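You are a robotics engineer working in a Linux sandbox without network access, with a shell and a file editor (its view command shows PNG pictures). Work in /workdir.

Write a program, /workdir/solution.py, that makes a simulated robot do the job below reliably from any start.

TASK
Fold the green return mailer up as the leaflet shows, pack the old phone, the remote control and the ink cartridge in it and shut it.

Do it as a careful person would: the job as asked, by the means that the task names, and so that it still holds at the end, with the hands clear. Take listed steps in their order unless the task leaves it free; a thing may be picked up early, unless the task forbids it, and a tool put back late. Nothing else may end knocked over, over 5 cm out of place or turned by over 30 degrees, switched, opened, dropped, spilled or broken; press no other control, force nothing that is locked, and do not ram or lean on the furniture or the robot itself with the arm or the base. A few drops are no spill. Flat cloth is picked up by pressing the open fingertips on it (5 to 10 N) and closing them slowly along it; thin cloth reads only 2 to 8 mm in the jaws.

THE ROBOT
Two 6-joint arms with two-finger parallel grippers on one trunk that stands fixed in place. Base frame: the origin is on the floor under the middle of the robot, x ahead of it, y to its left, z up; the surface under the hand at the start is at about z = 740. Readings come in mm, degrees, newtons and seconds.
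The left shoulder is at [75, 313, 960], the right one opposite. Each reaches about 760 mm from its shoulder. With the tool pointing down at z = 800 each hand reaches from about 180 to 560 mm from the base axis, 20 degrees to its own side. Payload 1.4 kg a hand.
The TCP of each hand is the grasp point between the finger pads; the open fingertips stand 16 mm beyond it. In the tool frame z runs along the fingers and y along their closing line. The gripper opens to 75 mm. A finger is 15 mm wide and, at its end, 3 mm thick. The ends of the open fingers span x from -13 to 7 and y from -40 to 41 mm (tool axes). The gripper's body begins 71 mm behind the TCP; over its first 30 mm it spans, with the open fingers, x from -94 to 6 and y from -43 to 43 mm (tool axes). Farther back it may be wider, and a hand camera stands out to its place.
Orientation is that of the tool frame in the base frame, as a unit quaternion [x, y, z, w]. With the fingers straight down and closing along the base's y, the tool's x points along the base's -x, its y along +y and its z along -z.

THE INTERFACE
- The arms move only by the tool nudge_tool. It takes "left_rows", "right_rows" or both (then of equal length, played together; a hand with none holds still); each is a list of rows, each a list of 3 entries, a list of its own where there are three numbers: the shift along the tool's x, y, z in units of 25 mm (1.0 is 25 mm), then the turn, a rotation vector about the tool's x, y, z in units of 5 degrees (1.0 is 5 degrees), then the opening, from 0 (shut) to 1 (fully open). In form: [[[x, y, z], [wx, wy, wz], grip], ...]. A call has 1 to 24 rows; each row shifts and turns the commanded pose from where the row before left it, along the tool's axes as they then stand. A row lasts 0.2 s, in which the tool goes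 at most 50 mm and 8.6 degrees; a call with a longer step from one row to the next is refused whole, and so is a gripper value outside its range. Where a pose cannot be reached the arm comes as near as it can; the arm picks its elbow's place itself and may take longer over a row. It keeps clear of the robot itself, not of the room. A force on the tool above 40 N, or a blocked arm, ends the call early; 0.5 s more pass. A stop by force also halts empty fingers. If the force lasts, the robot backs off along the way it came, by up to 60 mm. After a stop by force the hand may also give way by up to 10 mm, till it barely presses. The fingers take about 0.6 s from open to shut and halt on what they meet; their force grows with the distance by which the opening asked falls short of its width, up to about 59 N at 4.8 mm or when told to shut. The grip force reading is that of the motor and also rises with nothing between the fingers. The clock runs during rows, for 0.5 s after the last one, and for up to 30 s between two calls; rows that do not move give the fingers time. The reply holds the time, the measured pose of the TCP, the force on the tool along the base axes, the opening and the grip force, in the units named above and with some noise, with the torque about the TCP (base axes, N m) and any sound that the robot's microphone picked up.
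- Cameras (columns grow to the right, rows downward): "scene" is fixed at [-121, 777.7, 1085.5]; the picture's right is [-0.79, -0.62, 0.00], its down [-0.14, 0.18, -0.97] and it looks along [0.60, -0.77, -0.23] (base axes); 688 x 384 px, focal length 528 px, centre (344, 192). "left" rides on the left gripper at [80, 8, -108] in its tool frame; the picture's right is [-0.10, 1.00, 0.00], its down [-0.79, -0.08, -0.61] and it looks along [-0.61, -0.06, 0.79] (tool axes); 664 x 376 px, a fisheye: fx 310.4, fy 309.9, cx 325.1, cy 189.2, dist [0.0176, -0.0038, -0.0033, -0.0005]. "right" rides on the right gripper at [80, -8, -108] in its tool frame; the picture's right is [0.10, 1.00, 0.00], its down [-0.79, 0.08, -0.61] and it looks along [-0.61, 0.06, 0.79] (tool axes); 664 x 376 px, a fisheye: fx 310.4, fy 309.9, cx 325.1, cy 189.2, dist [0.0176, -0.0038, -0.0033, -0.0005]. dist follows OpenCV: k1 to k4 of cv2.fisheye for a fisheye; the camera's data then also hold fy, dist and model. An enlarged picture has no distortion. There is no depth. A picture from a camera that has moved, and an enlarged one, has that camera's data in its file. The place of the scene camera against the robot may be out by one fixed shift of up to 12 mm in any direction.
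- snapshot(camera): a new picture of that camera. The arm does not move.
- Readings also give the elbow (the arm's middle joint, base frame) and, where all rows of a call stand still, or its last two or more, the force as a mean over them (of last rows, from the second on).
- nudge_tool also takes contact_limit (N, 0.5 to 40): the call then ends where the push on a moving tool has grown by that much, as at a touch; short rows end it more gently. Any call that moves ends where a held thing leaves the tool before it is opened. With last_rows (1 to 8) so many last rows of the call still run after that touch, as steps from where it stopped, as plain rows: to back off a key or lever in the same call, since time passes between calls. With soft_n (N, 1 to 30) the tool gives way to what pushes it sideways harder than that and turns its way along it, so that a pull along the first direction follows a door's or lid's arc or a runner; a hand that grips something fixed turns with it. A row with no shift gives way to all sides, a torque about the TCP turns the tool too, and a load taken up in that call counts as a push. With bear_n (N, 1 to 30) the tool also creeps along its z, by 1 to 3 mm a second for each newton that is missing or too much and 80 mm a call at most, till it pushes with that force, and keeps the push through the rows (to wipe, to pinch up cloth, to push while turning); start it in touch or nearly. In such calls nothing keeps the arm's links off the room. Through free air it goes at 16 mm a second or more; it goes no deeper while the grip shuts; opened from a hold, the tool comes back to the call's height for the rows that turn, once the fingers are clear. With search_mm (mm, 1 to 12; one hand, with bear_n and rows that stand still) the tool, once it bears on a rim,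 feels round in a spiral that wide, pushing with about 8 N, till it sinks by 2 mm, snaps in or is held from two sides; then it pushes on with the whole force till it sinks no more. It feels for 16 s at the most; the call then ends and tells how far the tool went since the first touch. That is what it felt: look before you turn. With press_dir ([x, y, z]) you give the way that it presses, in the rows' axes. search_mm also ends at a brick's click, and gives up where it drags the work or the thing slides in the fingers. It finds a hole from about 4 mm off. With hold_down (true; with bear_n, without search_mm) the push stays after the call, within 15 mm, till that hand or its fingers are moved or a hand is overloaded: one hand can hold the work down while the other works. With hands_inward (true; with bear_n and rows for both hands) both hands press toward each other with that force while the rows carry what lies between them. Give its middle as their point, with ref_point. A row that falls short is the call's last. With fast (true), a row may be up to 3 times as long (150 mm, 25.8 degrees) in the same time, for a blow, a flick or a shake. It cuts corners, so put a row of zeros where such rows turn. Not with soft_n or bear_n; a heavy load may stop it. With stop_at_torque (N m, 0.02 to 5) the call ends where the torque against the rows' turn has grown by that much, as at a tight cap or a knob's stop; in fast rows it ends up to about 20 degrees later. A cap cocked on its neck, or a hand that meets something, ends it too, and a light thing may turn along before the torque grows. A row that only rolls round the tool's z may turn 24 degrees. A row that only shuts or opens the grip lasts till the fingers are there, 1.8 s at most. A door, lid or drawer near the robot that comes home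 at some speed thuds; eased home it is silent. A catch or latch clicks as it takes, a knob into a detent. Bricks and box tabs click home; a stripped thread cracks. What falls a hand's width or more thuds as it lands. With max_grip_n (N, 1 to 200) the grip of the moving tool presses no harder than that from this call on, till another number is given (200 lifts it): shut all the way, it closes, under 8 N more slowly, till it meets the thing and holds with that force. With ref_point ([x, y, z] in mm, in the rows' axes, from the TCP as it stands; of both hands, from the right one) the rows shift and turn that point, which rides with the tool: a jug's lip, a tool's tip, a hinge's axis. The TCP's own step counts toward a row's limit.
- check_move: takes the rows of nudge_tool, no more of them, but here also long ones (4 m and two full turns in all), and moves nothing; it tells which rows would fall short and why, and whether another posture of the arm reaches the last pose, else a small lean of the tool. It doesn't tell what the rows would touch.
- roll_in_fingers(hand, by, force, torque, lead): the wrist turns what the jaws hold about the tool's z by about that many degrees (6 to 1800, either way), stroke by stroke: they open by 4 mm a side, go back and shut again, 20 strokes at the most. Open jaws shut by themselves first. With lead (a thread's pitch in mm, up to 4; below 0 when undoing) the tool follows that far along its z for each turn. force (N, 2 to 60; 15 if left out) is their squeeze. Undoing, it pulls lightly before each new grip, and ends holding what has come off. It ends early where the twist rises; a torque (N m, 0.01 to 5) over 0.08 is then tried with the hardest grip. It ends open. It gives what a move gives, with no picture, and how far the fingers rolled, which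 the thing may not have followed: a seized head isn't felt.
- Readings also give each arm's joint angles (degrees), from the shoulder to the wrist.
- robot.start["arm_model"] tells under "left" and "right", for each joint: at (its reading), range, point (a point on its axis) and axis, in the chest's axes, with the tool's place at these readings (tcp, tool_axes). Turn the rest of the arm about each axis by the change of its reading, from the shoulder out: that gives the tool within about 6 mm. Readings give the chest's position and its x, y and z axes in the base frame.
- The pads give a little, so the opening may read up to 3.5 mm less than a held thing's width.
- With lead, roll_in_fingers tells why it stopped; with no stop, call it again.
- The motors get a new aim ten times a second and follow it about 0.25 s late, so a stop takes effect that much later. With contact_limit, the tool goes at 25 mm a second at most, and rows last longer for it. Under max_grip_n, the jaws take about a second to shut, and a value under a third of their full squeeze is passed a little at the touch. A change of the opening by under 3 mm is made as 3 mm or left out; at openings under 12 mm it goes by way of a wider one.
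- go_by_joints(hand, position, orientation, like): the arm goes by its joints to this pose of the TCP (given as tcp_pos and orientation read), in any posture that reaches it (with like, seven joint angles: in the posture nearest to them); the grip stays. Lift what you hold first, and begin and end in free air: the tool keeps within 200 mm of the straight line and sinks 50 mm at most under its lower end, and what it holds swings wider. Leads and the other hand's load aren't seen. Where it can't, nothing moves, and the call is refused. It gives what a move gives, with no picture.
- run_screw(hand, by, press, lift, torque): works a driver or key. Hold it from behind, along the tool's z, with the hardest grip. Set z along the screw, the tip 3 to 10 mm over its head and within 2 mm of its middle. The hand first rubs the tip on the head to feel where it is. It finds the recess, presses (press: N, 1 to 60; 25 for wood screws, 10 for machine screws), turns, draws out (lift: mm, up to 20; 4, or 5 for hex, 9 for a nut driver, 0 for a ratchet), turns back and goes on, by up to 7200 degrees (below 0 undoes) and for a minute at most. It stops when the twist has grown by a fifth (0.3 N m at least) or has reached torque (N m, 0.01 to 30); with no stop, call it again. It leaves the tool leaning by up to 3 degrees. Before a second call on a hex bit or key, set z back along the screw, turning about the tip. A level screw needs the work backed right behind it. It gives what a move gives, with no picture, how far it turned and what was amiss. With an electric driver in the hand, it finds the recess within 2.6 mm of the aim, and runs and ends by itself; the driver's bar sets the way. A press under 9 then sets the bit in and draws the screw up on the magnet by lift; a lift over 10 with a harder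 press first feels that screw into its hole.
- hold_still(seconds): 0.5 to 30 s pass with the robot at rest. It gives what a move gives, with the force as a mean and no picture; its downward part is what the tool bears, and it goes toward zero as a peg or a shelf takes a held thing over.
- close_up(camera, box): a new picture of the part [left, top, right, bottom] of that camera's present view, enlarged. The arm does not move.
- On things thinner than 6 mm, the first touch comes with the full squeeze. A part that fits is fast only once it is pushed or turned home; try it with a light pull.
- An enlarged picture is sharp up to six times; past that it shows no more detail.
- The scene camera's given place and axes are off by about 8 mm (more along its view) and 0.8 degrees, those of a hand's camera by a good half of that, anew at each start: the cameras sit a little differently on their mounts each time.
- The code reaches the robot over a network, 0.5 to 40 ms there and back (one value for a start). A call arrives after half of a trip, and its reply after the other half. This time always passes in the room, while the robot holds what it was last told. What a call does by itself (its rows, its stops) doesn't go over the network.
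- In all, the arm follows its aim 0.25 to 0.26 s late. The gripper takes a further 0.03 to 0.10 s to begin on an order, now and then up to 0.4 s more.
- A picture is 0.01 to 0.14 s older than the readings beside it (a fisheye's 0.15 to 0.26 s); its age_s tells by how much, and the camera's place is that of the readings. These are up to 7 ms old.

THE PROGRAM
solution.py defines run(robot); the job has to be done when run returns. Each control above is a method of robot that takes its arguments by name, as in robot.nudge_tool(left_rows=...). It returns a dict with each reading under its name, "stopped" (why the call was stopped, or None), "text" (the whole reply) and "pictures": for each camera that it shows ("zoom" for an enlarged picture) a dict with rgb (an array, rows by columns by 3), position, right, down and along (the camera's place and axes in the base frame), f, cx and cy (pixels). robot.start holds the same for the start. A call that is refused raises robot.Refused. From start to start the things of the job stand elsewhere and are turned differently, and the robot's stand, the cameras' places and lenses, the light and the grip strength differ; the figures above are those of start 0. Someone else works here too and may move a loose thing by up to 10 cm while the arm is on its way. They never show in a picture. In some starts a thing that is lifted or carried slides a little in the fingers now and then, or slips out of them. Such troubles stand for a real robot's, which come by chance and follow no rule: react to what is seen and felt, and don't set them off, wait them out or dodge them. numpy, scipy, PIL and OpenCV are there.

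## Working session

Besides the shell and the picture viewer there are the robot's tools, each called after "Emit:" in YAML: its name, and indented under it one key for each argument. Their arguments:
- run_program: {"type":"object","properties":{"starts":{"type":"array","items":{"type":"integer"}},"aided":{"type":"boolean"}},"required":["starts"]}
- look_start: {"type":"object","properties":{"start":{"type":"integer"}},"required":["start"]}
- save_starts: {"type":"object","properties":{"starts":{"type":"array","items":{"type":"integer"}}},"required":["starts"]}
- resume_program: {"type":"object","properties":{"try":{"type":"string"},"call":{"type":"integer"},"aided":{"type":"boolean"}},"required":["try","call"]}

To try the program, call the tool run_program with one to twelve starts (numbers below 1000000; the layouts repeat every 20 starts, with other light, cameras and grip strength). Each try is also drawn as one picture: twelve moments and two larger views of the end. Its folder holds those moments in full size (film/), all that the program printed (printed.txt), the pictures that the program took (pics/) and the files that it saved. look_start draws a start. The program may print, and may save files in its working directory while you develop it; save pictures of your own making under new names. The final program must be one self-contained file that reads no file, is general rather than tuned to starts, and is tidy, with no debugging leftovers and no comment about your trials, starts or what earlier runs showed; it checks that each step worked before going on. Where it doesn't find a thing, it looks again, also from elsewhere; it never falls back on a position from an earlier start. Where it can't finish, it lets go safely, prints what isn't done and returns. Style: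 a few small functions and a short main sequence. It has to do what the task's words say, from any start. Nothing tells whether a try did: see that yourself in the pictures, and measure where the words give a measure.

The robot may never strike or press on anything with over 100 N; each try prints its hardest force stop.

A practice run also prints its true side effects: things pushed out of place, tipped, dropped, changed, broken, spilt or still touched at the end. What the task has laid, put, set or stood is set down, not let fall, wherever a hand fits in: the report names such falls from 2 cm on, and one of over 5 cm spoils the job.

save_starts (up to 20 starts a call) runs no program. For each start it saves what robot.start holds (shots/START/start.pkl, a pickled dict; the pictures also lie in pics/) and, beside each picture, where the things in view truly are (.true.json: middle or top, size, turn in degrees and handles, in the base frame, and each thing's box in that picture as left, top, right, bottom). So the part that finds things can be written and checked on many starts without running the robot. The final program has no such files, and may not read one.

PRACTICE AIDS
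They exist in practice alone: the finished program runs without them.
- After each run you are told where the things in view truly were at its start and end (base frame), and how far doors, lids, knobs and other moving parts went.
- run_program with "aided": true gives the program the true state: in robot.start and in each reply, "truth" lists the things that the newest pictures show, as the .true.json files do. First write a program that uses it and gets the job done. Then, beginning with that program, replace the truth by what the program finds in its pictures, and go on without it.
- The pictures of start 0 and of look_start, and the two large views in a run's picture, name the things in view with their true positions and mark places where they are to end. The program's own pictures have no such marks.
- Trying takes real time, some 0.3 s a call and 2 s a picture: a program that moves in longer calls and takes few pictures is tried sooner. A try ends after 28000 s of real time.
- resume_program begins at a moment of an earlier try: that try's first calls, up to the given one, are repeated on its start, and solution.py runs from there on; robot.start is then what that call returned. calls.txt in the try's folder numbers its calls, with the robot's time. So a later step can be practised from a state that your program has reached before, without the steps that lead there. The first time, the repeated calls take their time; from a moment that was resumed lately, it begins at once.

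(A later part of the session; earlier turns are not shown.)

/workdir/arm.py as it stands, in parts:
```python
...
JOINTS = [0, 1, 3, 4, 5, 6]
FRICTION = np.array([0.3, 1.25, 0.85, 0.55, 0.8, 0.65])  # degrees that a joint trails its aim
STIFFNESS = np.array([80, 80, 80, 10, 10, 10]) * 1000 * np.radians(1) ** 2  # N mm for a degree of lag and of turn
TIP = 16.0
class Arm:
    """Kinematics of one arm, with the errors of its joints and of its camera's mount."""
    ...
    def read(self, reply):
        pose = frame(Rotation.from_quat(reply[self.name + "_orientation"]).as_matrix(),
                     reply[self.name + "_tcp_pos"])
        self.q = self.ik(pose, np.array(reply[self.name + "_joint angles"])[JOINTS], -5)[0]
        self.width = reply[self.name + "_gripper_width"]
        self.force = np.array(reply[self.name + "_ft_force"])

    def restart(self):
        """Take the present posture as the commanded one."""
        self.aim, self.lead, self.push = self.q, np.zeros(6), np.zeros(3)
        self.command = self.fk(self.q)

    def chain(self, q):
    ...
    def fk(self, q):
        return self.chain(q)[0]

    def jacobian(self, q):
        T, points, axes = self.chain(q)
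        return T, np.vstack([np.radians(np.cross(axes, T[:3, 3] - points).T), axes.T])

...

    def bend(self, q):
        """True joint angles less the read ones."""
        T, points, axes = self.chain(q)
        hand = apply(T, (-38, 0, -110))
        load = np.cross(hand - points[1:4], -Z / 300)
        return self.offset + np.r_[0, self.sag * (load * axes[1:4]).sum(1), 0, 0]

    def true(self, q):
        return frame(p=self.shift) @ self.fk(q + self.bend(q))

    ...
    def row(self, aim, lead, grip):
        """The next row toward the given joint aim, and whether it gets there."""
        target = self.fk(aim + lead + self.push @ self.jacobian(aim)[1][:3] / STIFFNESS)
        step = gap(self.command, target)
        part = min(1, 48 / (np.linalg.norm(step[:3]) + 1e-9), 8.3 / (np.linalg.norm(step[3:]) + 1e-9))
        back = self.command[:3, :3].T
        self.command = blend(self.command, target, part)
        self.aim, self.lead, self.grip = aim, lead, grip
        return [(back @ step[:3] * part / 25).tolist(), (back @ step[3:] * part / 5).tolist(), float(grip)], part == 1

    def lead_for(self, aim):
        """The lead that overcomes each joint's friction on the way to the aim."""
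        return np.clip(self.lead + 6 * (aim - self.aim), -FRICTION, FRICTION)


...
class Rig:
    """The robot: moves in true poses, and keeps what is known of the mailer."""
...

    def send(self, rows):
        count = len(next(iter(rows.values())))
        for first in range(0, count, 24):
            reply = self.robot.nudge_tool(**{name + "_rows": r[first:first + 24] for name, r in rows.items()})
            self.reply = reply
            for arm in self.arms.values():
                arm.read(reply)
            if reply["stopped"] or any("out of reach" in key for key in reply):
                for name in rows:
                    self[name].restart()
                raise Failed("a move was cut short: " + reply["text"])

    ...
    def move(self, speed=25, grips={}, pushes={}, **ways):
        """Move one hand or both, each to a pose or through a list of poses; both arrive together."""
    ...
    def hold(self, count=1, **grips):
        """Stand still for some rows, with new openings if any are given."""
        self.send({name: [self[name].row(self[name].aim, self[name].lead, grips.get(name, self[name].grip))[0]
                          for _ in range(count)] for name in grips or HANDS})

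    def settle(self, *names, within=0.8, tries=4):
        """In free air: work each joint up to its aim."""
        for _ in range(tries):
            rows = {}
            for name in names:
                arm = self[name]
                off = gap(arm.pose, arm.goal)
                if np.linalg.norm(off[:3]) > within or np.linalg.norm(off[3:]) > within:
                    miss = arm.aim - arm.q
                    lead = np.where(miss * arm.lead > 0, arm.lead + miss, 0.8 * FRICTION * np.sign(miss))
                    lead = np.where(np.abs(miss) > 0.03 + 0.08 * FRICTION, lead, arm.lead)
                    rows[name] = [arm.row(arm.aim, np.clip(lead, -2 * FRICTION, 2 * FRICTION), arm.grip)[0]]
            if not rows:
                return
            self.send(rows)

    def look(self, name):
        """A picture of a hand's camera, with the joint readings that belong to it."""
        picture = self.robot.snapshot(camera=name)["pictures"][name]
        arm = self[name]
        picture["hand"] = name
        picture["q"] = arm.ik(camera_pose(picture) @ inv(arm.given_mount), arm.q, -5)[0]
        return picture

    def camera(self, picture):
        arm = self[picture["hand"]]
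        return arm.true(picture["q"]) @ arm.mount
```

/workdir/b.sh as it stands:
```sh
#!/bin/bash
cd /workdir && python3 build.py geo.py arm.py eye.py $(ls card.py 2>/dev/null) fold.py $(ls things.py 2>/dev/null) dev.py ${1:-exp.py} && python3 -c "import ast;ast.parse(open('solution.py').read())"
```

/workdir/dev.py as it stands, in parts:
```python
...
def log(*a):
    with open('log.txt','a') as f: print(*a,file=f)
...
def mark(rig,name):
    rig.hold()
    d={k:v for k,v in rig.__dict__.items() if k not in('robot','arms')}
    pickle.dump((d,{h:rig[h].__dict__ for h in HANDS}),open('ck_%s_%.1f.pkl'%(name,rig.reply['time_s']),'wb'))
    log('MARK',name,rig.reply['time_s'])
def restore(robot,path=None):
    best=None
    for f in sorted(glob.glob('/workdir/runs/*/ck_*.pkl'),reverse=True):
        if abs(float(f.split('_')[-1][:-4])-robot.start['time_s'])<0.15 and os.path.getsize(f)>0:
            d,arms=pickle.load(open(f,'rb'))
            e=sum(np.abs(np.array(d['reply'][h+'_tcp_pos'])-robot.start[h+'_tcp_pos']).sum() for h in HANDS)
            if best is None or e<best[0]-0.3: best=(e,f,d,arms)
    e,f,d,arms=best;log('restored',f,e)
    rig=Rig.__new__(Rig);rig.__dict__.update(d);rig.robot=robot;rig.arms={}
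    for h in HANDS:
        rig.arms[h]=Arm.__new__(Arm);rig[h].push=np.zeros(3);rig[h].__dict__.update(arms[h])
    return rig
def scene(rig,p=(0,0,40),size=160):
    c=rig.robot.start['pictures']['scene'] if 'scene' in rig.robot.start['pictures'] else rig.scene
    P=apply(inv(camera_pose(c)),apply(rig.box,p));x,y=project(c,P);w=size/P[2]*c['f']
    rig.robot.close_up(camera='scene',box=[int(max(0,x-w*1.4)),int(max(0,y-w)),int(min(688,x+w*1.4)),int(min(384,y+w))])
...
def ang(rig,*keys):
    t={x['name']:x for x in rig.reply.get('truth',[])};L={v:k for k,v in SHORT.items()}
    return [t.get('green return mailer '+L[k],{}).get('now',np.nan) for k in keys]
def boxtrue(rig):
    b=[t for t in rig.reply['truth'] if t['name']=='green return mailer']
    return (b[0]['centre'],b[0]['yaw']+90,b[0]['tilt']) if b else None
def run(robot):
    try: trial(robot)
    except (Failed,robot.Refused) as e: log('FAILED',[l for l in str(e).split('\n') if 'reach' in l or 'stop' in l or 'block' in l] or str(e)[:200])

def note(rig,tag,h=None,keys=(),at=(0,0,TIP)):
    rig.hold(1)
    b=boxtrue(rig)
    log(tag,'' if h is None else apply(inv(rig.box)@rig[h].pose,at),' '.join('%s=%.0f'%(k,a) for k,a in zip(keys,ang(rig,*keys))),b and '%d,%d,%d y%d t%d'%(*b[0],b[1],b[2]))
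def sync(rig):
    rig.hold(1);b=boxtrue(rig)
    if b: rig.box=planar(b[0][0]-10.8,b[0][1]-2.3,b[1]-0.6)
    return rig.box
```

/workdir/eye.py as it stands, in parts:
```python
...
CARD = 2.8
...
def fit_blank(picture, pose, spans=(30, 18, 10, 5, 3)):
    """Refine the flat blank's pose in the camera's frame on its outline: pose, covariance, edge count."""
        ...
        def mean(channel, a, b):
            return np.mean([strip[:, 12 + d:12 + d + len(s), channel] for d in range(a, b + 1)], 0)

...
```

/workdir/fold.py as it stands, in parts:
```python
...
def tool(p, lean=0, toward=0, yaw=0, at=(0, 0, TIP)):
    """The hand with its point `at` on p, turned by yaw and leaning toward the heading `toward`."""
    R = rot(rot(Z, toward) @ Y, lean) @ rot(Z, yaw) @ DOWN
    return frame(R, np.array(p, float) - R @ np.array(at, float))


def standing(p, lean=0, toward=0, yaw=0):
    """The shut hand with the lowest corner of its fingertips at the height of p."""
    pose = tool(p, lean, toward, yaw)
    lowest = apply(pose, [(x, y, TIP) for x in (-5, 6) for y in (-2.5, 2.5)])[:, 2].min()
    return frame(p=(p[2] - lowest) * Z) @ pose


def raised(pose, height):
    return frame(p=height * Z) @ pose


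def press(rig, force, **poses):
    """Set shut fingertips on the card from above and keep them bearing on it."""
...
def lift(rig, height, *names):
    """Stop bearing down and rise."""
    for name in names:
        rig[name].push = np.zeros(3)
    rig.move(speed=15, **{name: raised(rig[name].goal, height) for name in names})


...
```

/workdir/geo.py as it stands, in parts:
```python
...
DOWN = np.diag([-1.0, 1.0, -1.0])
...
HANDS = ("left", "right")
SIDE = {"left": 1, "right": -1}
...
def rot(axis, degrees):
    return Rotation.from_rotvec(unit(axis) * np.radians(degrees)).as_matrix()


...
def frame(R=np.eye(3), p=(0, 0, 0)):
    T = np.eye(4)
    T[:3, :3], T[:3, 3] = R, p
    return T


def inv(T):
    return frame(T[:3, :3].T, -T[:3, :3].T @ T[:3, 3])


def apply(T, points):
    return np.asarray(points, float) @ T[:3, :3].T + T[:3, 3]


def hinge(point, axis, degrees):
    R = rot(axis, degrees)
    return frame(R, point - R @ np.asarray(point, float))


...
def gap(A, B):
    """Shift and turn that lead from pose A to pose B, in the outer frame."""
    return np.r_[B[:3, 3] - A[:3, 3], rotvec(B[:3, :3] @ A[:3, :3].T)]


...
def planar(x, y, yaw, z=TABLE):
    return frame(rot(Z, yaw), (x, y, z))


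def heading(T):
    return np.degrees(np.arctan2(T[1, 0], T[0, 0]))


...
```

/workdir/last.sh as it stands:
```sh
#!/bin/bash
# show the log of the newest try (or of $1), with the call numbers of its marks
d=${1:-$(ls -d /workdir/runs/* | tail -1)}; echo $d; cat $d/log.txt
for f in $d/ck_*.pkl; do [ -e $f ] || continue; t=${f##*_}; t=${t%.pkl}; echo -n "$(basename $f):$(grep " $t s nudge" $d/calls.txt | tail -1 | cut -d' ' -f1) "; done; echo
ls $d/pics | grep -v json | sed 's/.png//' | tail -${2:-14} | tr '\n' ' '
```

Emit:
resume_program:
  try: "016_start5"
  call: 61
  aided: true

```text
start 5: the program ran to its end; ended at 102 s after 27 calls; force stops 0; side effects: return box is still touched; picture: runs/020_start5/film.png
truly, at the start (base frame, mm): green return mailer middle [303.0, 58.0, 741.0], turned -92.0 degrees; old phone middle [527.0, -242.0, 748.0], turned -64.0 degrees; green return mailer inside top [307.0, 57.0, 743.0], turned -92.0 degrees; remote control middle [517.0, 308.0, 748.0], turned -3.0 degrees; ink cartridge middle [599.0, 212.0, 748.0], turned -90.0 degrees; green return mailer right wall top middle [297.0, -117.0, 741.0], turned to 0.0 degrees (shut 90.0, open 0.0); green return mailer right outer wall middle [298.0, -77.0, 741.0], turned to -0.0 degrees (shut 90.0, open 0.0); green return mailer right inner wall middle [295.0, -156.0, 741.0], turned to 0.0 degrees (shut 90.0, open 0.0); green return mailer right back ear middle [390.0, -66.0, 741.0], turned to 0.0 degrees (shut 90.0, open 0.0); green return mailer right front ear middle [207.0, -59.0, 741.0], turned to -0.0 degrees (shut 90.0, open 0.0); green return mailer right lid wing middle [483.0, -63.0, 741.0], turned to 0.0 degrees (shut 90.0, open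 0.0); green return mailer back wall middle [397.0, 54.0, 741.0], turned to -0.0 degrees (shut 90.0, open 0.0); green return mailer front wall middle [211.0, 61.0, 741.0], turned to -0.0 degrees (shut 90.0, open 0.0); green return mailer lid middle [488.0, 51.0, 741.0], turned to -0.0 degrees (shut 90.0, open 0.0); green return mailer left inner wall middle [311.0, 271.0, 741.0], turned to 0.0 degrees (shut 90.0, open 0.0); green return mailer left back ear middle [399.0, 174.0, 741.0], turned to 0.0 degrees (shut 90.0, open 0.0)
truly, at the end (base frame, mm): green return mailer middle [319.0, 25.0, 741.0], turned -89.0 degrees; old phone middle [527.0, -242.0, 748.0], turned -64.0 degrees; green return mailer inside top [323.0, 25.0, 743.0], turned -89.0 degrees; remote control middle [517.0, 308.0, 748.0], turned -3.0 degrees; ink cartridge middle [599.0, 212.0, 748.0], turned -90.0 degrees; green return mailer back wall middle [412.0, 27.0, 742.0], turned to 0.1 degrees (shut 90.0, open 0.0); green return mailer front wall middle [226.0, 23.0, 742.0], turned to 0.1 degrees (shut 90.0, open 0.0); green return mailer left outer wall middle [316.0, 160.0, 742.0], turned to 0.0 degrees (shut 90.0, open 0.0); green return mailer right outer wall middle [322.0, -110.0, 742.0], turned to 0.1 degrees (shut 90.0, open 0.0); green return mailer left back ear middle [408.0, 148.0, 742.0], turned to 0.0 degrees (shut 90.0, open 0.0); green return mailer left front ear middle [224.0, 143.0, 742.0], turned to 0.0 degrees (shut 90.0, open 0.0); green return mailer right back ear middle [414.0, -93.0, 742.0], turned to 0.0 degrees (shut 90.0, open 0.0); green return mailer right front ear middle [230.0, -97.0, 742.0], turned to 0.0 degrees (shut 90.0, open 0.0); green return mailer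 left wall top middle [315.0, 200.0, 742.0], turned to 0.1 degrees (shut 90.0, open 0.0); green return mailer right wall top middle [323.0, -150.0, 742.0], turned to 0.2 degrees (shut 90.0, open 0.0); green return mailer lid middle [503.0, 30.0, 742.0], turned to -0.1 degrees (shut 90.0, open 0.0)
truly, parts that move: green return mailer right wall top turns from 90 (shut) to 0 (open) degrees: 0 at the start, 0 to 0.2 on the way, 0.2 at the end; green return mailer right outer wall turns from 90 (shut) to 0 (open) degrees: -0 at the start, -0 to 0.1 on the way, 0.1 at the end; green return mailer right inner wall turns from 90 (shut) to 0 (open) degrees: 0 at the start, 0 to 0 on the way, -0 at the end; green return mailer right back ear turns from 90 (shut) to 0 (open) degrees: 0 at the start, 0 to 0 on the way, 0 at the end; green return mailer right front ear turns from 90 (shut) to 0 (open) degrees: -0 at the start, -0 to -0 on the way, 0 at the end; green return mailer right lid wing turns from 90 (shut) to 0 (open) degrees: 0 at the start, 0 to 0 on the way, 0 at the end; green return mailer back wall turns from 90 (shut) to 0 (open) degrees: -0 at the start, -0 to 0.1 on the way, 0.1 at the end; green return mailer front wall turns from 90 (shut) to 0 (open) degrees: -0 at the start, -0 to 0.1 on the way, 0.1 at the end
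```

```bash
cd /workdir && ./last.sh
```

```text
/workdir/runs/020_start5
restored /workdir/runs/016_start5/ck_dragged_71.2.pkl 0.19999999999998863
[ 0.2  1.5 17.1]
MARK t0 86.5
touch [249.3 -84.7   0.7] B=0 Lid=-0 Tuck=0 319,24,741 y1 t0
up [227.  -52.9  99.3] B=0 Lid=-0 Tuck=0 319,25,741 y1 t0
up [138.  -56.6 197. ] B=0 Lid=-0 Tuck=nan 319,25,741 y1 t0
rel [ 134.3 -108.8  186.7] B=0 Lid=-0 Tuck=nan 319,25,741 y1 t0
later [ 134.  -109.3  186.4] B=0 Lid=-0 Tuck=nan 319,25,741 y1 t0
ck_t0_86.5.pkl:76 
091_right 102_right 103_zoom 
```

```bash
cd /workdir && cat > exp.py <<'E'
def trial(robot):
    rig=restore(robot);B=rig.box;h='right';s=-1
    for lean,back,w,push,down,wig in((8,15,45,5,1,5),(5,15,75,5,1,5),(5,15,75,4,3,8),(5,15,75,6,0,0),(5,7,75,5,1,5),(15,15,45,5,1,5),(5,25,75,5,1,5),(5,15,75,3,0,5),(25,15,0,5,1,5),(9,15,0,5,1,5)):
        F=(6,s*w/2,TIP)
        def P(a,out=0,du=0,r=196):
            p=apply(hinge((56.5,0,1.4),Y,-a),(56.5+r+du,s*(82.4+out),0))
            R=rot(Y,-back)@rot(X,-s*lean)@DOWN
            return B@frame(R,p-R@np.array(F))
        def go(*ways,speed=8,push=0,down=0): rig.move(speed=speed,grips={h:w/75},pushes={h:-s*B[:3,1]*push-down*Z},**{h:list(ways)})
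        at=lambda:apply(inv(B)@rig[h].pose,F)
        o=4+3*(w==0)
        try:
            go(raised(P(0,o),20),speed=10);go(raised(P(0,o),5));rig.settle(h)
            go(raised(P(0,o),-.5),speed=3);a=at()
            go(*[raised(P(0,-1,d),-.5) for d in(0,wig,-wig,wig,0)],speed=5,push=push,down=down);rig.hold(1);b=at()
            go(P(5,-1),P(11,-1),speed=12,push=push);rig.hold(1);c=at();b1=ang(rig,'B');rig.hold(15)
            log((lean,back,w,push,down,wig),a,b,c,b1,ang(rig,'B'),boxtrue(rig))
            go(P(11,20))
        except Failed as e: log((lean,back),str(e)[:80])
E
./b.sh
```

```text
(no output)
```

Emit:
resume_program:
  try: "020_start5"
  call: 76
  aided: true

```text
start 5: the program ran to its end; ended at 156 s after 56 calls; force stops 1, the hardest at 40 N; side effects: return box is still touched; picture: runs/021_start5/film.png
truly, at the start (base frame, mm): green return mailer middle [303.0, 58.0, 741.0], turned -92.0 degrees; old phone middle [527.0, -242.0, 748.0], turned -64.0 degrees; green return mailer inside top [307.0, 57.0, 743.0], turned -92.0 degrees; remote control middle [517.0, 308.0, 748.0], turned -3.0 degrees; ink cartridge middle [599.0, 212.0, 748.0], turned -90.0 degrees; green return mailer right wall top middle [297.0, -117.0, 741.0], turned to 0.0 degrees (shut 90.0, open 0.0); green return mailer right outer wall middle [298.0, -77.0, 741.0], turned to -0.0 degrees (shut 90.0, open 0.0); green return mailer right inner wall middle [295.0, -156.0, 741.0], turned to 0.0 degrees (shut 90.0, open 0.0); green return mailer right back ear middle [390.0, -66.0, 741.0], turned to 0.0 degrees (shut 90.0, open 0.0); green return mailer right front ear middle [207.0, -59.0, 741.0], turned to -0.0 degrees (shut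 90.0, open 0.0); green return mailer right lid wing middle [483.0, -63.0, 741.0], turned to 0.0 degrees (shut 90.0, open 0.0); green return mailer back wall middle [397.0, 54.0, 741.0], turned to -0.0 degrees (shut 90.0, open 0.0); green return mailer front wall middle [211.0, 61.0, 741.0], turned to -0.0 degrees (shut 90.0, open 0.0); green return mailer lid middle [488.0, 51.0, 741.0], turned to -0.0 degrees (shut 90.0, open 0.0); green return mailer left inner wall middle [311.0, 271.0, 741.0], turned to 0.0 degrees (shut 90.0, open 0.0); green return mailer left back ear middle [399.0, 174.0, 741.0], turned to 0.0 degrees (shut 90.0, open 0.0)
truly, at the end (base frame, mm): green return mailer middle [318.0, 26.0, 741.0], turned -84.0 degrees; old phone middle [527.0, -242.0, 748.0], turned -64.0 degrees; green return mailer inside top [322.0, 26.0, 743.0], turned -84.0 degrees; remote control middle [517.0, 308.0, 748.0], turned -3.0 degrees; ink cartridge middle [599.0, 212.0, 748.0], turned -90.0 degrees; green return mailer right lid wing middle [513.0, -69.0, 742.0], turned to 0.0 degrees (shut 90.0, open 0.0); green return mailer back wall middle [410.0, 35.0, 742.0], turned to 0.0 degrees (shut 90.0, open 0.0); green return mailer front wall middle [226.0, 16.0, 742.0], turned to 0.0 degrees (shut 90.0, open 0.0); green return mailer left outer wall middle [304.0, 160.0, 741.0], turned to 0.0 degrees (shut 90.0, open 0.0); green return mailer tuck flap middle [589.0, 54.0, 742.0], turned to 0.0 degrees (shut 90.0, open 0.0); green return mailer right outer wall middle [332.0, -109.0, 742.0], turned to 0.0 degrees (shut 90.0, open 0.0); green return mailer lid middle [501.0, 45.0, 741.0], turned to -0.0 degrees (shut 90.0, open 0.0); green return mailer left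 back ear middle [396.0, 155.0, 742.0], turned to 0.0 degrees (shut 90.0, open 0.0); green return mailer right back ear middle [421.0, -84.0, 742.0], turned to 0.0 degrees (shut 90.0, open 0.0); green return mailer left front ear middle [214.0, 136.0, 742.0], turned to 0.0 degrees (shut 90.0, open 0.0); green return mailer right front ear middle [239.0, -103.0, 742.0], turned to 0.0 degrees (shut 90.0, open 0.0)
truly, parts that move: green return mailer right wall top turns from 90 (shut) to 0 (open) degrees: 0 at the start, 0 to 0.2 on the way, 0.2 at the end; green return mailer right outer wall turns from 90 (shut) to 0 (open) degrees: -0 at the start, -0 to -0 on the way, 0 at the end; green return mailer right inner wall turns from 90 (shut) to 0 (open) degrees: 0 at the start, 0 to 0 on the way, -0 at the end; green return mailer right back ear turns from 90 (shut) to 0 (open) degrees: 0 at the start, 0 to 0 on the way, 0 at the end; green return mailer right front ear turns from 90 (shut) to 0 (open) degrees: -0 at the start, -0 to -0 on the way, 0 at the end; green return mailer right lid wing turns from 90 (shut) to 0 (open) degrees: 0 at the start, 0 to 0 on the way, 0 at the end; green return mailer back wall turns from 90 (shut) to 0 (open) degrees: -0 at the start, -0 to -0 on the way, 0 at the end; green return mailer front wall turns from 90 (shut) to 0 (open) degrees: -0 at the start, -0 to 0.1 on the way, 0 at the end
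```

```bash
cd /workdir && ./last.sh
```

```text
/workdir/runs/021_start5
restored /workdir/runs/020_start5/ck_t0_86.5.pkl 0.300000000000022
(8, 15) a move was cut short: time_s: 90.3
left_tcp_pos: [318.1, 23.2, 762.0]
left_orien
(5, 15) the right hand cannot reach [563. -29. 780.] [27. 80. 19. 61. 91. 26.]
(5, 15) the right hand cannot reach [563. -29. 780.] [27. 80. 19. 61. 91. 26.]
(5, 15) the right hand cannot reach [563. -29. 780.] [27. 80. 19. 61. 91. 26.]
(5, 7) the right hand cannot reach [559. -44. 764.] [25. 80. 23. 60. 88. 25.]
(15, 15, 45, 5, 1, 5) [248.2 -86.2   0. ] [252.8 -66.3   2.3] [249.3 -51.1  44.1] [-0.0] [-0.0] ([319.0, 25.0, 741.0], 4.0, 0)
(5, 25, 75, 5, 1, 5) [249.7 -86.   -0.1] [258.2 -57.2   1.9] [251.  -44.9  41.5] [-0.0] [-0.0] ([318.0, 26.0, 741.0], 6.0, 0)
(5, 15) the right hand cannot reach [563. -29. 780.] [27. 77. 26. 57. 91. 26.]
(25, 15, 0, 5, 1, 5) [251.7 -88.8   0.3] [252.5 -61.9   2.5] [243.6 -57.4  37.9] [-0.0] [-0.0] ([318.0, 26.0, 741.0], 6.0, 0)
(9, 15, 0, 5, 1, 5) [250.4 -90.4  -0. ] [252.  -58.8   2.3] [251.8 -49.7  45.6] [0.0] [0.0] ([318.0, 26.0, 741.0], 6.0, 0)
ls: cannot access '/workdir/runs/021_start5/pics': No such file or directory
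```

```bash
cd /workdir
python3 - <<'E'
s=open('arm.py').read()
s=s.replace("self.aim, self.lead, self.push = self.q, np.zeros(6), np.zeros(3)","self.aim, self.lead, self.push = self.q, np.zeros(6), np.zeros(3)\n        self.pusher = np.array([0, 0, TIP])")
s=s.replace('''        target = self.fk(aim + lead + self.push @ self.jacobian(aim)[1][:3] / STIFFNESS)
''','''        T, J = self.jacobian(aim)
        effort = np.r_[self.push, np.radians(np.cross(T[:3, :3] @ self.pusher, self.push))] @ J
        target = self.fk(aim + lead + effort / STIFFNESS)
''')
s=s.replace("def send(self, rows):","def send(self, rows, **options):")
s=s.replace("r[first:first + 24] for name, r in rows.items()})","r[first:first + 24] for name, r in rows.items()},\n                                          **options)")
s=s.replace('''    def settle(''','''    def squeeze(self, name, force):
        """Shut the fingers on what lies between them with that force."""
        arm = self[name]
        self.send({name: [arm.row(arm.aim, arm.lead, 0)[0] for _ in range(4)]}, max_grip_n=force)

    def settle(''')
open('arm.py','w').write(s)
s=open('dev.py').read()
s=s.replace("rig[h].push=np.zeros(3);","rig[h].push=np.zeros(3);rig[h].pusher=np.array([0,0,TIP]);")
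s=s.replace("or str(e)[:200])","or str(e)[:200])\n    except Exception as e:\n        import traceback;log(traceback.format_exc()[-600:])")
open('dev.py','w').write(s)
E
cat > exp.py <<'E'
def trial(robot):
    rig=restore(robot);B=rig.box;h='right';s=-1;K=('B','Lid','rbe');arm=rig[h]
    rig.move(left=tool((300,250,860)))
    I=(0,37.5,TIP)
    P0=tool((55.5,s*112,CARD),2.1,0,90,I)
    P=lambda a:B@hinge((54,0,CARD),Y,-a)@P0
    rig.move(right=raised(P(0),40),grips={h:1});rig.move(right=raised(P(0),7),speed=8);rig.settle(h,within=.5);rig.robot.snapshot(camera=h)
    note(rig,'hover',h,K,I);mark(rig,'n0')
    rig.move(right=raised(P(0),-.5),speed=3);arm.pusher=np.array(I);rig.move(right=raised(P(0),-.5),pushes={h:-14*Z});note(rig,'down',h,K,I);log(arm.force);rig.robot.snapshot(camera=h)
    rig.squeeze(h,6);note(rig,'shut',h,K,I);log(arm.width,rig.reply['right_grip_force']);rig.robot.snapshot(camera=h)
    for a in(10,25,45,62):
        rig.move(right=[raised(P(b),-.5) for b in np.linspace(a-10,a,3)],speed=8);note(rig,a,h,K,I);log(arm.width,arm.force)
    rig.robot.snapshot(camera=h);scene(rig,(50,0,60))
E
./b.sh
```

```text
(no output)
```

Emit:
resume_program:
  try: "016_start5"
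  call: 61
  aided: true

```text
start 5: the program ran to its end; ended at 104 s after 27 calls; force stops 0; side effects: return box right side is still touched; picture: runs/022_start5/film.png
truly, at the start (base frame, mm): green return mailer middle [303.0, 58.0, 741.0], turned -92.0 degrees; old phone middle [527.0, -242.0, 748.0], turned -64.0 degrees; green return mailer inside top [307.0, 57.0, 743.0], turned -92.0 degrees; remote control middle [517.0, 308.0, 748.0], turned -3.0 degrees; ink cartridge middle [599.0, 212.0, 748.0], turned -90.0 degrees; green return mailer right wall top middle [297.0, -117.0, 741.0], turned to 0.0 degrees (shut 90.0, open 0.0); green return mailer right outer wall middle [298.0, -77.0, 741.0], turned to -0.0 degrees (shut 90.0, open 0.0); green return mailer right inner wall middle [295.0, -156.0, 741.0], turned to 0.0 degrees (shut 90.0, open 0.0); green return mailer right back ear middle [390.0, -66.0, 741.0], turned to 0.0 degrees (shut 90.0, open 0.0); green return mailer right front ear middle [207.0, -59.0, 741.0], turned to -0.0 degrees (shut 90.0, open 0.0); green return mailer right lid wing middle [483.0, -63.0, 741.0], turned to 0.0 degrees (shut 90.0, open 0.0); green return mailer back wall middle [397.0, 54.0, 741.0], turned to -0.0 degrees (shut 90.0, open 0.0); green return mailer front wall middle [211.0, 61.0, 741.0], turned to -0.0 degrees (shut 90.0, open 0.0); green return mailer lid middle [488.0, 51.0, 741.0], turned to -0.0 degrees (shut 90.0, open 0.0); green return mailer left inner wall middle [311.0, 271.0, 741.0], turned to 0.0 degrees (shut 90.0, open 0.0); green return mailer left back ear middle [399.0, 174.0, 741.0], turned to 0.0 degrees (shut 90.0, open 0.0)
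truly, at the end (base frame, mm): green return mailer middle [316.0, 18.0, 742.0], turned -88.0 degrees; old phone middle [527.0, -242.0, 748.0], turned -64.0 degrees; green return mailer inside top [320.0, 18.0, 744.0], turned -88.0 degrees; remote control middle [517.0, 308.0, 748.0], turned -3.0 degrees; ink cartridge middle [599.0, 212.0, 748.0], turned -90.0 degrees; green return mailer right back ear middle [411.0, -99.0, 742.0], turned to -0.0 degrees (shut 90.0, open 0.0); green return mailer right outer wall middle [320.0, -117.0, 742.0], turned to 0.0 degrees (shut 90.0, open 0.0); green return mailer right wall top middle [322.0, -157.0, 743.0], turned to 0.3 degrees (shut 90.0, open 0.0); green return mailer right inner wall middle [323.0, -196.0, 743.0], turned to 0.0 degrees (shut 90.0, open 0.0); green return mailer back wall middle [409.0, 21.0, 742.0], turned to 1.9 degrees (shut 90.0, open 0.0); green return mailer left inner wall middle [309.0, 232.0, 743.0], turned to -0.0 degrees (shut 90.0, open 0.0); green return mailer right lid wing middle [504.0, -90.0, 742.0], turned to -0.0 degrees (shut 90.0, open 0.0); green return mailer right front ear middle [228.0, -105.0, 744.0], turned to 0.1 degrees (shut 90.0, open 0.0); green return mailer left wall top middle [310.0, 193.0, 743.0], turned to 0.1 degrees (shut 90.0, open 0.0); green return mailer left outer wall middle [311.0, 153.0, 743.0], turned to -0.0 degrees (shut 90.0, open 0.0); green return mailer lid middle [500.0, 24.0, 742.0], turned to -1.3 degrees (shut 90.0, open 0.0)
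truly, parts that move: green return mailer right wall top turns from 90 (shut) to 0 (open) degrees: 0 at the start, 0 to 0.3 on the way, 0.3 at the end; green return mailer right outer wall turns from 90 (shut) to 0 (open) degrees: -0 at the start, -0 to -0 on the way, 0 at the end; green return mailer right inner wall turns from 90 (shut) to 0 (open) degrees: 0 at the start, 0 to 0 on the way, 0 at the end; green return mailer right back ear turns from 90 (shut) to 0 (open) degrees: 0 at the start, -0.1 to 7.1 on the way, -0 at the end; green return mailer right front ear turns from 90 (shut) to 0 (open) degrees: -0 at the start, -0 to 0.1 on the way, 0.1 at the end; green return mailer right lid wing turns from 90 (shut) to 0 (open) degrees: 0 at the start, 0 to 0 on the way, -0 at the end; green return mailer back wall turns from 90 (shut) to 0 (open) degrees: -0 at the start, -0 to 7.6 on the way, 1.9 at the end; green return mailer front wall turns from 90 (shut) to 0 (open) degrees: -0 at the start, -0 to -0 on the way, -0 at the end
```

```bash
cd /workdir && ./last.sh
```

```text
/workdir/runs/022_start5
restored /workdir/runs/016_start5/ck_dragged_71.2.pkl 0.19999999999998863
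hover [  50.3 -114.7    6.4] B=-0 Lid=0 rbe=0 318,25,741 y0 t0
MARK n0 82.9
down [  50.  -115.3    0.5] B=-0 Lid=0 rbe=0 318,25,741 y0 t0
[-2.9  0.7 16.1]
shut [  51.3 -114.7    0.3] B=0 Lid=0 rbe=0 318,25,742 y0 t0
69.4 6.7
10 [  50.4 -113.7    1.6] B=8 Lid=0 rbe=7 318,25,742 y0 t0
69.1 [ 4.2  3.7 11.4]
25 [  44.1 -113.2   -2.5] B=2 Lid=-1 rbe=0 318,24,742 y1 t1
45.8 [0.6 0.2 8.4]
45 [  30.6 -119.9  -19.4] B=2 Lid=-1 rbe=-0 319,21,743 y2 t1
0.0 [ 1.1 -0.3  6.7]
62 [  33.4 -122.   -25.8] B=2 Lid=-1 rbe=-0 316,18,743 y2 t1
0.0 [1.9 1.5 7.3]
ck_n0_82.9.pkl:71 
085_right 092_right 096_right 107_right 108_zoom 
```

```bash
cd /workdir && cat > exp.py <<'E'
def trial(robot):
    rig=Rig(robot);rng=np.random.default_rng(1);D=[]
    rig.move(left=tool((300,260,900)),right=tool((300,-260,900)),speed=40)
    for k in range(16):
        r=rng.uniform(230,520);P={}
        for h in HANDS:
            s=SIDE[h];a=rng.uniform(0,min(1,170/r));P[h]=tool((60+r*np.cos(a),s*(300-r*np.sin(a)),rng.uniform(810,850)),rng.uniform(0,30),s*rng.uniform(100,190),-s*rng.uniform(0,60))
            if apply(P[h],(100,0,-115))[0]<200: P[h]=tool((320,s*260,820),20,s*90,-s*60)
        try:
            rig.move(speed=30,**P)
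            for j in range(4):
                q0={h:rig[h].q.copy() for h in HANDS}
                T={h:rig[h].true(rig[h].aim+rng.choice([-1,1],6)*np.array([1.5,1.5,2,3,3,3])) for h in HANDS}
                rig.move(speed=rng.choice([6,20]),**T);q1={h:rig[h].q.copy() for h in HANDS};rig.hold(2)
                for h in HANDS: D.append((h,rig[h].aim,rig[h].lead,q0[h],q1[h],rig[h].q))
        except Failed as e: log(k,str(e)[:60])
    pickle.dump(({k:v for k,v in robot.start.items()},D),open('fr.pkl','wb'))
E
./b.sh
```

```text
(no output)
```

Emit:
run_program:
  starts: [5,13]

```text
start 5: the program ran to its end; ended at 177 s after 145 calls; force stops 0; side effects: none; picture: runs/023_start5/film.png
truly, at the start (base frame, mm): green return mailer middle [303.0, 58.0, 741.0], turned -92.0 degrees; old phone middle [527.0, -242.0, 748.0], turned -64.0 degrees; green return mailer inside top [307.0, 57.0, 743.0], turned -92.0 degrees; remote control middle [517.0, 308.0, 748.0], turned -3.0 degrees; ink cartridge middle [599.0, 212.0, 748.0], turned -90.0 degrees; green return mailer right wall top middle [297.0, -117.0, 741.0], turned to 0.0 degrees (shut 90.0, open 0.0); green return mailer right outer wall middle [298.0, -77.0, 741.0], turned to -0.0 degrees (shut 90.0, open 0.0); green return mailer right inner wall middle [295.0, -156.0, 741.0], turned to 0.0 degrees (shut 90.0, open 0.0); green return mailer right back ear middle [390.0, -66.0, 741.0], turned to 0.0 degrees (shut 90.0, open 0.0); green return mailer right front ear middle [207.0, -59.0, 741.0], turned to -0.0 degrees (shut 90.0, open 0.0); green return mailer right lid wing middle [483.0, -63.0, 741.0], turned to 0.0 degrees (shut 90.0, open 0.0); green return mailer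 back wall middle [397.0, 54.0, 741.0], turned to -0.0 degrees (shut 90.0, open 0.0); green return mailer front wall middle [211.0, 61.0, 741.0], turned to -0.0 degrees (shut 90.0, open 0.0); green return mailer lid middle [488.0, 51.0, 741.0], turned to -0.0 degrees (shut 90.0, open 0.0); green return mailer left inner wall middle [311.0, 271.0, 741.0], turned to 0.0 degrees (shut 90.0, open 0.0); green return mailer left back ear middle [399.0, 174.0, 741.0], turned to 0.0 degrees (shut 90.0, open 0.0)
truly, at the end (base frame, mm): green return mailer middle [303.0, 58.0, 741.0], turned -92.0 degrees; old phone middle [527.0, -242.0, 748.0], turned -64.0 degrees; green return mailer inside top [307.0, 57.0, 743.0], turned -92.0 degrees; remote control middle [517.0, 308.0, 748.0], turned -3.0 degrees; ink cartridge middle [599.0, 212.0, 748.0], turned -90.0 degrees; green return mailer left inner wall middle [311.0, 271.0, 741.0], turned to 0.0 degrees (shut 90.0, open 0.0); green return mailer left wall top middle [310.0, 232.0, 741.0], turned to 0.0 degrees (shut 90.0, open 0.0); green return mailer left back ear middle [399.0, 174.0, 741.0], turned to 0.0 degrees (shut 90.0, open 0.0); green return mailer left outer wall middle [308.0, 192.0, 741.0], turned to -0.0 degrees (shut 90.0, open 0.0); green return mailer left lid wing middle [491.0, 165.0, 741.0], turned to 0.0 degrees (shut 90.0, open 0.0); green return mailer left front ear middle [216.0, 181.0, 741.0], turned to -0.0 degrees (shut 90.0, open 0.0); green return mailer back wall middle [397.0, 54.0, 741.0], turned to -0.0 degrees (shut 90.0, open 0.0); green return mailer right inner wall middle [295.0, -156.0, 741.0], turned to 0.0 degrees (shut 90.0, open 0.0); green return mailer right lid wing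 middle [483.0, -63.0, 741.0], turned to 0.0 degrees (shut 90.0, open 0.0); green return mailer lid middle [488.0, 51.0, 741.0], turned to -0.0 degrees (shut 90.0, open 0.0); green return mailer right back ear middle [390.0, -66.0, 741.0], turned to 0.0 degrees (shut 90.0, open 0.0)
truly, parts that move: green return mailer right wall top turns from 90 (shut) to 0 (open) degrees: 0 at the start, 0 to 0 on the way, 0 at the end; green return mailer right outer wall turns from 90 (shut) to 0 (open) degrees: -0 at the start, -0 to -0 on the way, -0 at the end; green return mailer right inner wall turns from 90 (shut) to 0 (open) degrees: 0 at the start, 0 to 0 on the way, 0 at the end; green return mailer right back ear turns from 90 (shut) to 0 (open) degrees: 0 at the start, 0 to 0 on the way, 0 at the end; green return mailer right front ear turns from 90 (shut) to 0 (open) degrees: -0 at the start, -0 to -0 on the way, -0 at the end; green return mailer right lid wing turns from 90 (shut) to 0 (open) degrees: 0 at the start, 0 to 0 on the way, 0 at the end; green return mailer back wall turns from 90 (shut) to 0 (open) degrees: -0 at the start, -0 to -0 on the way, -0 at the end; green return mailer front wall turns from 90 (shut) to 0 (open) degrees: -0 at the start, -0 to -0 on the way, -0 at the end

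start 13: the program ran to its end; ended at 176 s after 145 calls; force stops 0; side effects: none; picture: runs/023_start13/film.png
truly, at the start (base frame, mm): green return mailer middle [357.0, -55.0, 741.0], turned -72.0 degrees; old phone middle [597.0, -285.0, 748.0], turned -162.0 degrees; green return mailer inside top [361.0, -54.0, 743.0], turned -72.0 degrees; remote control middle [613.0, 179.0, 748.0], turned 102.0 degrees; ink cartridge middle [744.0, 264.0, 748.0], turned 149.0 degrees; green return mailer front wall middle [269.0, -85.0, 741.0], turned to -0.0 degrees (shut 90.0, open 0.0); green return mailer right front ear middle [308.0, -198.0, 741.0], turned to -0.0 degrees (shut 90.0, open 0.0); green return mailer right outer wall middle [400.0, -183.0, 741.0], turned to -0.0 degrees (shut 90.0, open 0.0); green return mailer back wall middle [446.0, -26.0, 741.0], turned to -0.0 degrees (shut 90.0, open 0.0); green return mailer right wall top middle [412.0, -221.0, 741.0], turned to 0.0 degrees (shut 90.0, open 0.0); green return mailer left front ear middle [232.0, 30.0, 741.0], turned to -0.0 degrees (shut 90.0, open 0.0); green return mailer right back ear middle [482.0, -140.0, 741.0], turned to 0.0 degrees (shut 90.0, open 0.0); green return mailer left outer wall middle [315.0, 73.0, 741.0], turned to -0.0 degrees (shut 90.0, open 0.0); green return mailer right inner wall middle [425.0, -259.0, 741.0], turned to 0.0 degrees (shut 90.0, open 0.0); green return mailer left back ear middle [406.0, 88.0, 741.0], turned to 0.0 degrees (shut 90.0, open 0.0); green return mailer left wall top middle [302.0, 111.0, 741.0], turned to 0.0 degrees (shut 90.0, open 0.0)
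truly, at the end (base frame, mm): green return mailer middle [357.0, -55.0, 741.0], turned -72.0 degrees; old phone middle [597.0, -285.0, 748.0], turned -162.0 degrees; green return mailer inside top [361.0, -54.0, 743.0], turned -72.0 degrees; remote control middle [613.0, 179.0, 748.0], turned 102.0 degrees; ink cartridge middle [744.0, 264.0, 748.0], turned 149.0 degrees; green return mailer right inner wall middle [425.0, -259.0, 741.0], turned to 0.0 degrees (shut 90.0, open 0.0); green return mailer right wall top middle [412.0, -221.0, 741.0], turned to 0.0 degrees (shut 90.0, open 0.0); green return mailer right outer wall middle [400.0, -183.0, 741.0], turned to -0.0 degrees (shut 90.0, open 0.0); green return mailer left inner wall middle [290.0, 148.0, 741.0], turned to 0.0 degrees (shut 90.0, open 0.0); green return mailer right back ear middle [482.0, -140.0, 741.0], turned to 0.0 degrees (shut 90.0, open 0.0); green return mailer left back ear middle [406.0, 88.0, 741.0], turned to 0.0 degrees (shut 90.0, open 0.0); green return mailer left wall top middle [302.0, 111.0, 741.0], turned to 0.0 degrees (shut 90.0, open 0.0); green return mailer left lid wing middle [496.0, 111.0, 741.0], turned to 0.0 degrees (shut 90.0, open 0.0); green return mailer right front ear middle [308.0, -198.0, 741.0], turned to -0.0 degrees (shut 90.0, open 0.0); green return mailer left outer wall middle [315.0, 73.0, 741.0], turned to -0.0 degrees (shut 90.0, open 0.0); green return mailer right lid wing middle [568.0, -106.0, 741.0], turned to 0.0 degrees (shut 90.0, open 0.0)
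truly, parts that move: green return mailer front wall turns from 90 (shut) to 0 (open) degrees: -0 at the start, -0 to -0 on the way, -0 at the end; green return mailer right front ear turns from 90 (shut) to 0 (open) degrees: -0 at the start, -0 to -0 on the way, -0 at the end; green return mailer right outer wall turns from 90 (shut) to 0 (open) degrees: -0 at the start, -0 to -0 on the way, -0 at the end; green return mailer back wall turns from 90 (shut) to 0 (open) degrees: -0 at the start, -0 to -0 on the way, -0 at the end; green return mailer right wall top turns from 90 (shut) to 0 (open) degrees: 0 at the start, 0 to 0 on the way, 0 at the end; green return mailer left front ear turns from 90 (shut) to 0 (open) degrees: -0 at the start, -0 to -0 on the way, -0 at the end; green return mailer right back ear turns from 90 (shut) to 0 (open) degrees: 0 at the start, 0 to 0 on the way, 0 at the end; green return mailer left outer wall turns from 90 (shut) to 0 (open) degrees: -0 at the start, -0 to -0 on the way, -0 at the end
```

```bash
cd /workdir && cat > t.py <<'E'
from eye import *
import pickle
np.set_printoptions(precision=2,suppress=True,linewidth=200)
for st in(5,13):
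  S,D=pickle.load(open(f'runs/023_start{st}/fr.pkl','rb'))
  for h in HANDS:
    A=Arm(S,h);R=[]
    for hh,aim,lead,q0,q1,q in D:
        if hh!=h: continue
        T,P,ax=A.chain(q);hand=apply(T,(-38,0,-110));g=(np.cross(hand-P,-Z/300)*ax).sum(1)
        R.append((aim+lead-q,np.sign(q-q0),g,q-q1))
    E,Sg,G,C=np.array(R).transpose(1,0,2);out=[]
    for j in range(6):
        M=np.c_[Sg[:,j],Sg[:,j]*np.abs(G[:,j]),G[:,j],np.ones(len(E))] if j in(1,2,3) else np.c_[Sg[:,j],np.ones(len(E))]
        x=np.linalg.lstsq(M,E[:,j],rcond=None)[0];out.append('%s±%.2f'%(x,(E[:,j]-M@x).std()))
    print(st,h,*out,'creep',np.abs(C).mean(0),'G',G.min(0)[1:4],G.max(0)[1:4])
E
python3 t.py
```

```text
5 left [0.36 0.13]±0.17 [ 0.43  0.68 -0.54  0.45]±0.22 [ 0.96 -0.18 -0.11  0.03]±0.29 [ 0.45  2.23  0.72 -0.29]±0.23 [ 0.78 -0.02]±0.20 [0.62 0.18]±0.23 creep [0.05 0.08 0.1  0.32 0.29 0.29] G [ 0.8   0.6  -0.13] [1.37 0.97 0.2 ]
5 right [0.3  0.01]±0.16 [-0.09  1.06  0.21 -0.36]±0.18 [ 0.84 -0.04  0.43 -0.58]±0.29 [ 0.59  0.66 -0.37  0.04]±0.24 [0.64 0.04]±0.15 [ 0.65 -0.1 ]±0.17 creep [0.05 0.1  0.12 0.32 0.28 0.32] G [ 0.73  0.58 -0.06] [1.48 0.95 0.21]
13 left [0.42 0.05]±0.09 [ 0.33  0.67 -0.32  0.28]±0.16 [ 0.05  0.99 -0.22  0.12]±0.19 [ 0.63  1.12  0.53 -0.23]±0.20 [ 0.63 -0.02]±0.16 [0.54 0.1 ]±0.14 creep [0.05 0.09 0.1  0.31 0.28 0.28] G [ 0.8   0.6  -0.13] [1.37 0.97 0.2 ]
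13 right [0.39 0.01]±0.09 [ 0.18  0.76 -0.16  0.06]±0.16 [ 0.92 -0.12 -0.22 -0.03]±0.26 [ 0.68  1.18  0.53 -0.04]±0.20 [ 0.6  -0.05]±0.16 [ 0.62 -0.09]±0.13 creep [0.05 0.08 0.1  0.29 0.25 0.28] G [ 0.73  0.58 -0.07] [1.48 0.95 0.21]
```

```bash
cd /workdir && python3 - <<'E'
s=open('arm.py').read()
s=s.replace("FRICTION = np.array([0.3, 1.25, 0.85, 0.55, 0.8, 0.65])  # degrees that a joint trails its aim",
"FRICTION = np.array([0.37, 0.3, 0.83, 0.6, 0.65, 0.6])  # degrees that an unloaded joint trails its aim\nLOAD_FRICTION = np.array([0, 0.72, 0, 1.2, 0, 0])")
a=s.index("    def bend(");b=s.index("    def true(")
s=s[:a]+'''    def load(self, q):
        """Each joint's lever on the hand's weight, in units of 300 mm."""
        T, points, axes = self.chain(q)
        return (np.cross(apply(T, (-38, 0, -110)) - points, -Z / 300) * axes).sum(1)

    def friction(self, q):
        return FRICTION + LOAD_FRICTION * np.abs(self.load(q))

    def bend(self, q):
        """True joint angles less the read ones."""
        return self.offset + np.r_[0, self.sag, 0, 0] * self.load(q)

'''+s[b:]
s=s.replace("        return np.clip(self.lead + 6 * (aim - self.aim), -FRICTION, FRICTION)","        friction = self.friction(aim)\n        return np.clip(self.lead + 8 * (aim - self.aim), -friction, friction)")
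a=s.index("    def settle(");b=s.index("    def look(")
s=s[:a]+'''    def settle(self, *names, within=0.8, tries=5):
        """In free air: work each joint up to its aim."""
        before = {name: np.inf for name in names}
        self.hold(1)
        for _ in range(tries):
            rows = {}
            for name in names:
                arm = self[name]
                off = gap(arm.pose, arm.goal)
                if np.linalg.norm(off[:3]) > within or np.linalg.norm(off[3:]) > within:
                    miss, friction = arm.aim - arm.q, arm.friction(arm.q)
                    stuck = np.abs(arm.q - before[name]) < 0.02
                    lead = np.where(miss * arm.lead > 0, arm.lead + miss + 0.15 * stuck * friction * np.sign(miss),
                                    0.85 * friction * np.sign(miss))
                    lead = np.clip(np.where(np.abs(miss) > 0.06 + 0.1 * (np.arange(6) > 2), lead, arm.lead), -3, 3)
                    rows[name], before[name] = [arm.row(arm.aim, lead, arm.grip)[0] for _ in range(3)], arm.q
            if not rows:
                return
            self.send(rows)

'''+s[b:]
open('arm.py','w').write(s)
E
cat >> fold.py <<'E'


def prise(rig, name, H, length, yaw, top=35, bear=14, squeeze=6, seen=lambda tag: None):
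    """Lift a flat flap: one fingertip bears on the card by the crease, the other pad takes the edge."""
    arm, inner = rig[name], np.sign(yaw)
    foot = min(length + 6 - 75, 0.0)

    def pose(angle, width):
        flat = tool((foot, 0, CARD), 2.2, 0, yaw, (0, inner * width / 2, TIP))
        return raised(H @ hinge((foot - 2, 0, CARD), Y, -angle) @ flat, -0.5)

    rig.move(grips={name: 1}, **{name: raised(pose(0, 75), 40)})
    rig.move(speed=12, **{name: raised(pose(0, 75), 7)})
    rig.settle(name)
    seen("hover")
    arm.pusher = np.array([0, inner * 30, TIP])
    rig.move(speed=4, **{name: pose(0, 75)})
    rig.move(pushes={name: -bear * Z}, **{name: pose(0, 75)})
    rig.squeeze(name, squeeze)
    width = arm.width
    seen("shut")
    rig.move(speed=14, **{name: [pose(angle, width) for angle in np.linspace(0, top, 5)]})
    seen("up")
    rig.move(pushes={name: 0 * Z}, grips={name: 1}, speed=3, **{name: raised(pose(top, 75), 5)})
    arm.pusher = TIP * Z
    lift(rig, 50, name)
    seen("off")
E
cat > exp.py <<'E'
def trial(robot):
    rig=restore(robot);B=rig.box
    grab=lambda B:{h:B@standing((0,SIDE[h]*135,CARD),0,0,-60*SIDE[h]) for h in HANDS}
    press(rig,3,**grab(B));note(rig,'press','left')
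    B=planar(275,0,0);rig.move(speed=8,**grab(B));note(rig,'drag','left');log(gap(rig['left'].goal,rig['left'].pose))
    lift(rig,60,*HANDS)
    def find():
        rig.move(left=tool((300,280,880)),right=rig.box@tool((60,-100,120)));rig.hold(1);v=rig.look('right');P,_,n=fit_blank(v,inv(rig.camera(v))@rig.box);P=rig.camera(v)@P
        log('seen',gap(rig.box,P),n);rig.box=planar(P[0,3],P[1,3],heading(P))
    rig.box=B;find();mark(rig,'dragged')
    for h,key,u,v,L,kw in(('right','rw',194,87,63.7,{}),('left','lw',194,87,63.7,dict(bear=20,squeeze=10)),('right','rbe',88,95,52,dict(bear=10,squeeze=4)),('left','lbe',88,95,52,dict(top=50)),('right','ri',0,178,71.4,{}),('left','li',0,178,71.4,dict(top=50))):
        s=SIDE[h];B=sync(rig) if key!='rw' else rig.box;H=B@planar(u,s*v,s*90,0)
        def seen(tag):
            if tag in('hover','up'): rig.robot.snapshot(camera=h)
            note(rig,'%s w%.1f %s'%(tag,rig[h].width,gap(rig[h].goal,rig[h].pose)),None,(key,))
        try: prise(rig,h,H,L,-s*90,seen=seen,**kw)
        except Failed as e: log(str(e)[:80]);rig[h].push=0*Z
        rig.move(**{h:tool((320,s*280,880))})
E
./b.sh
```

```text
(no output)
```

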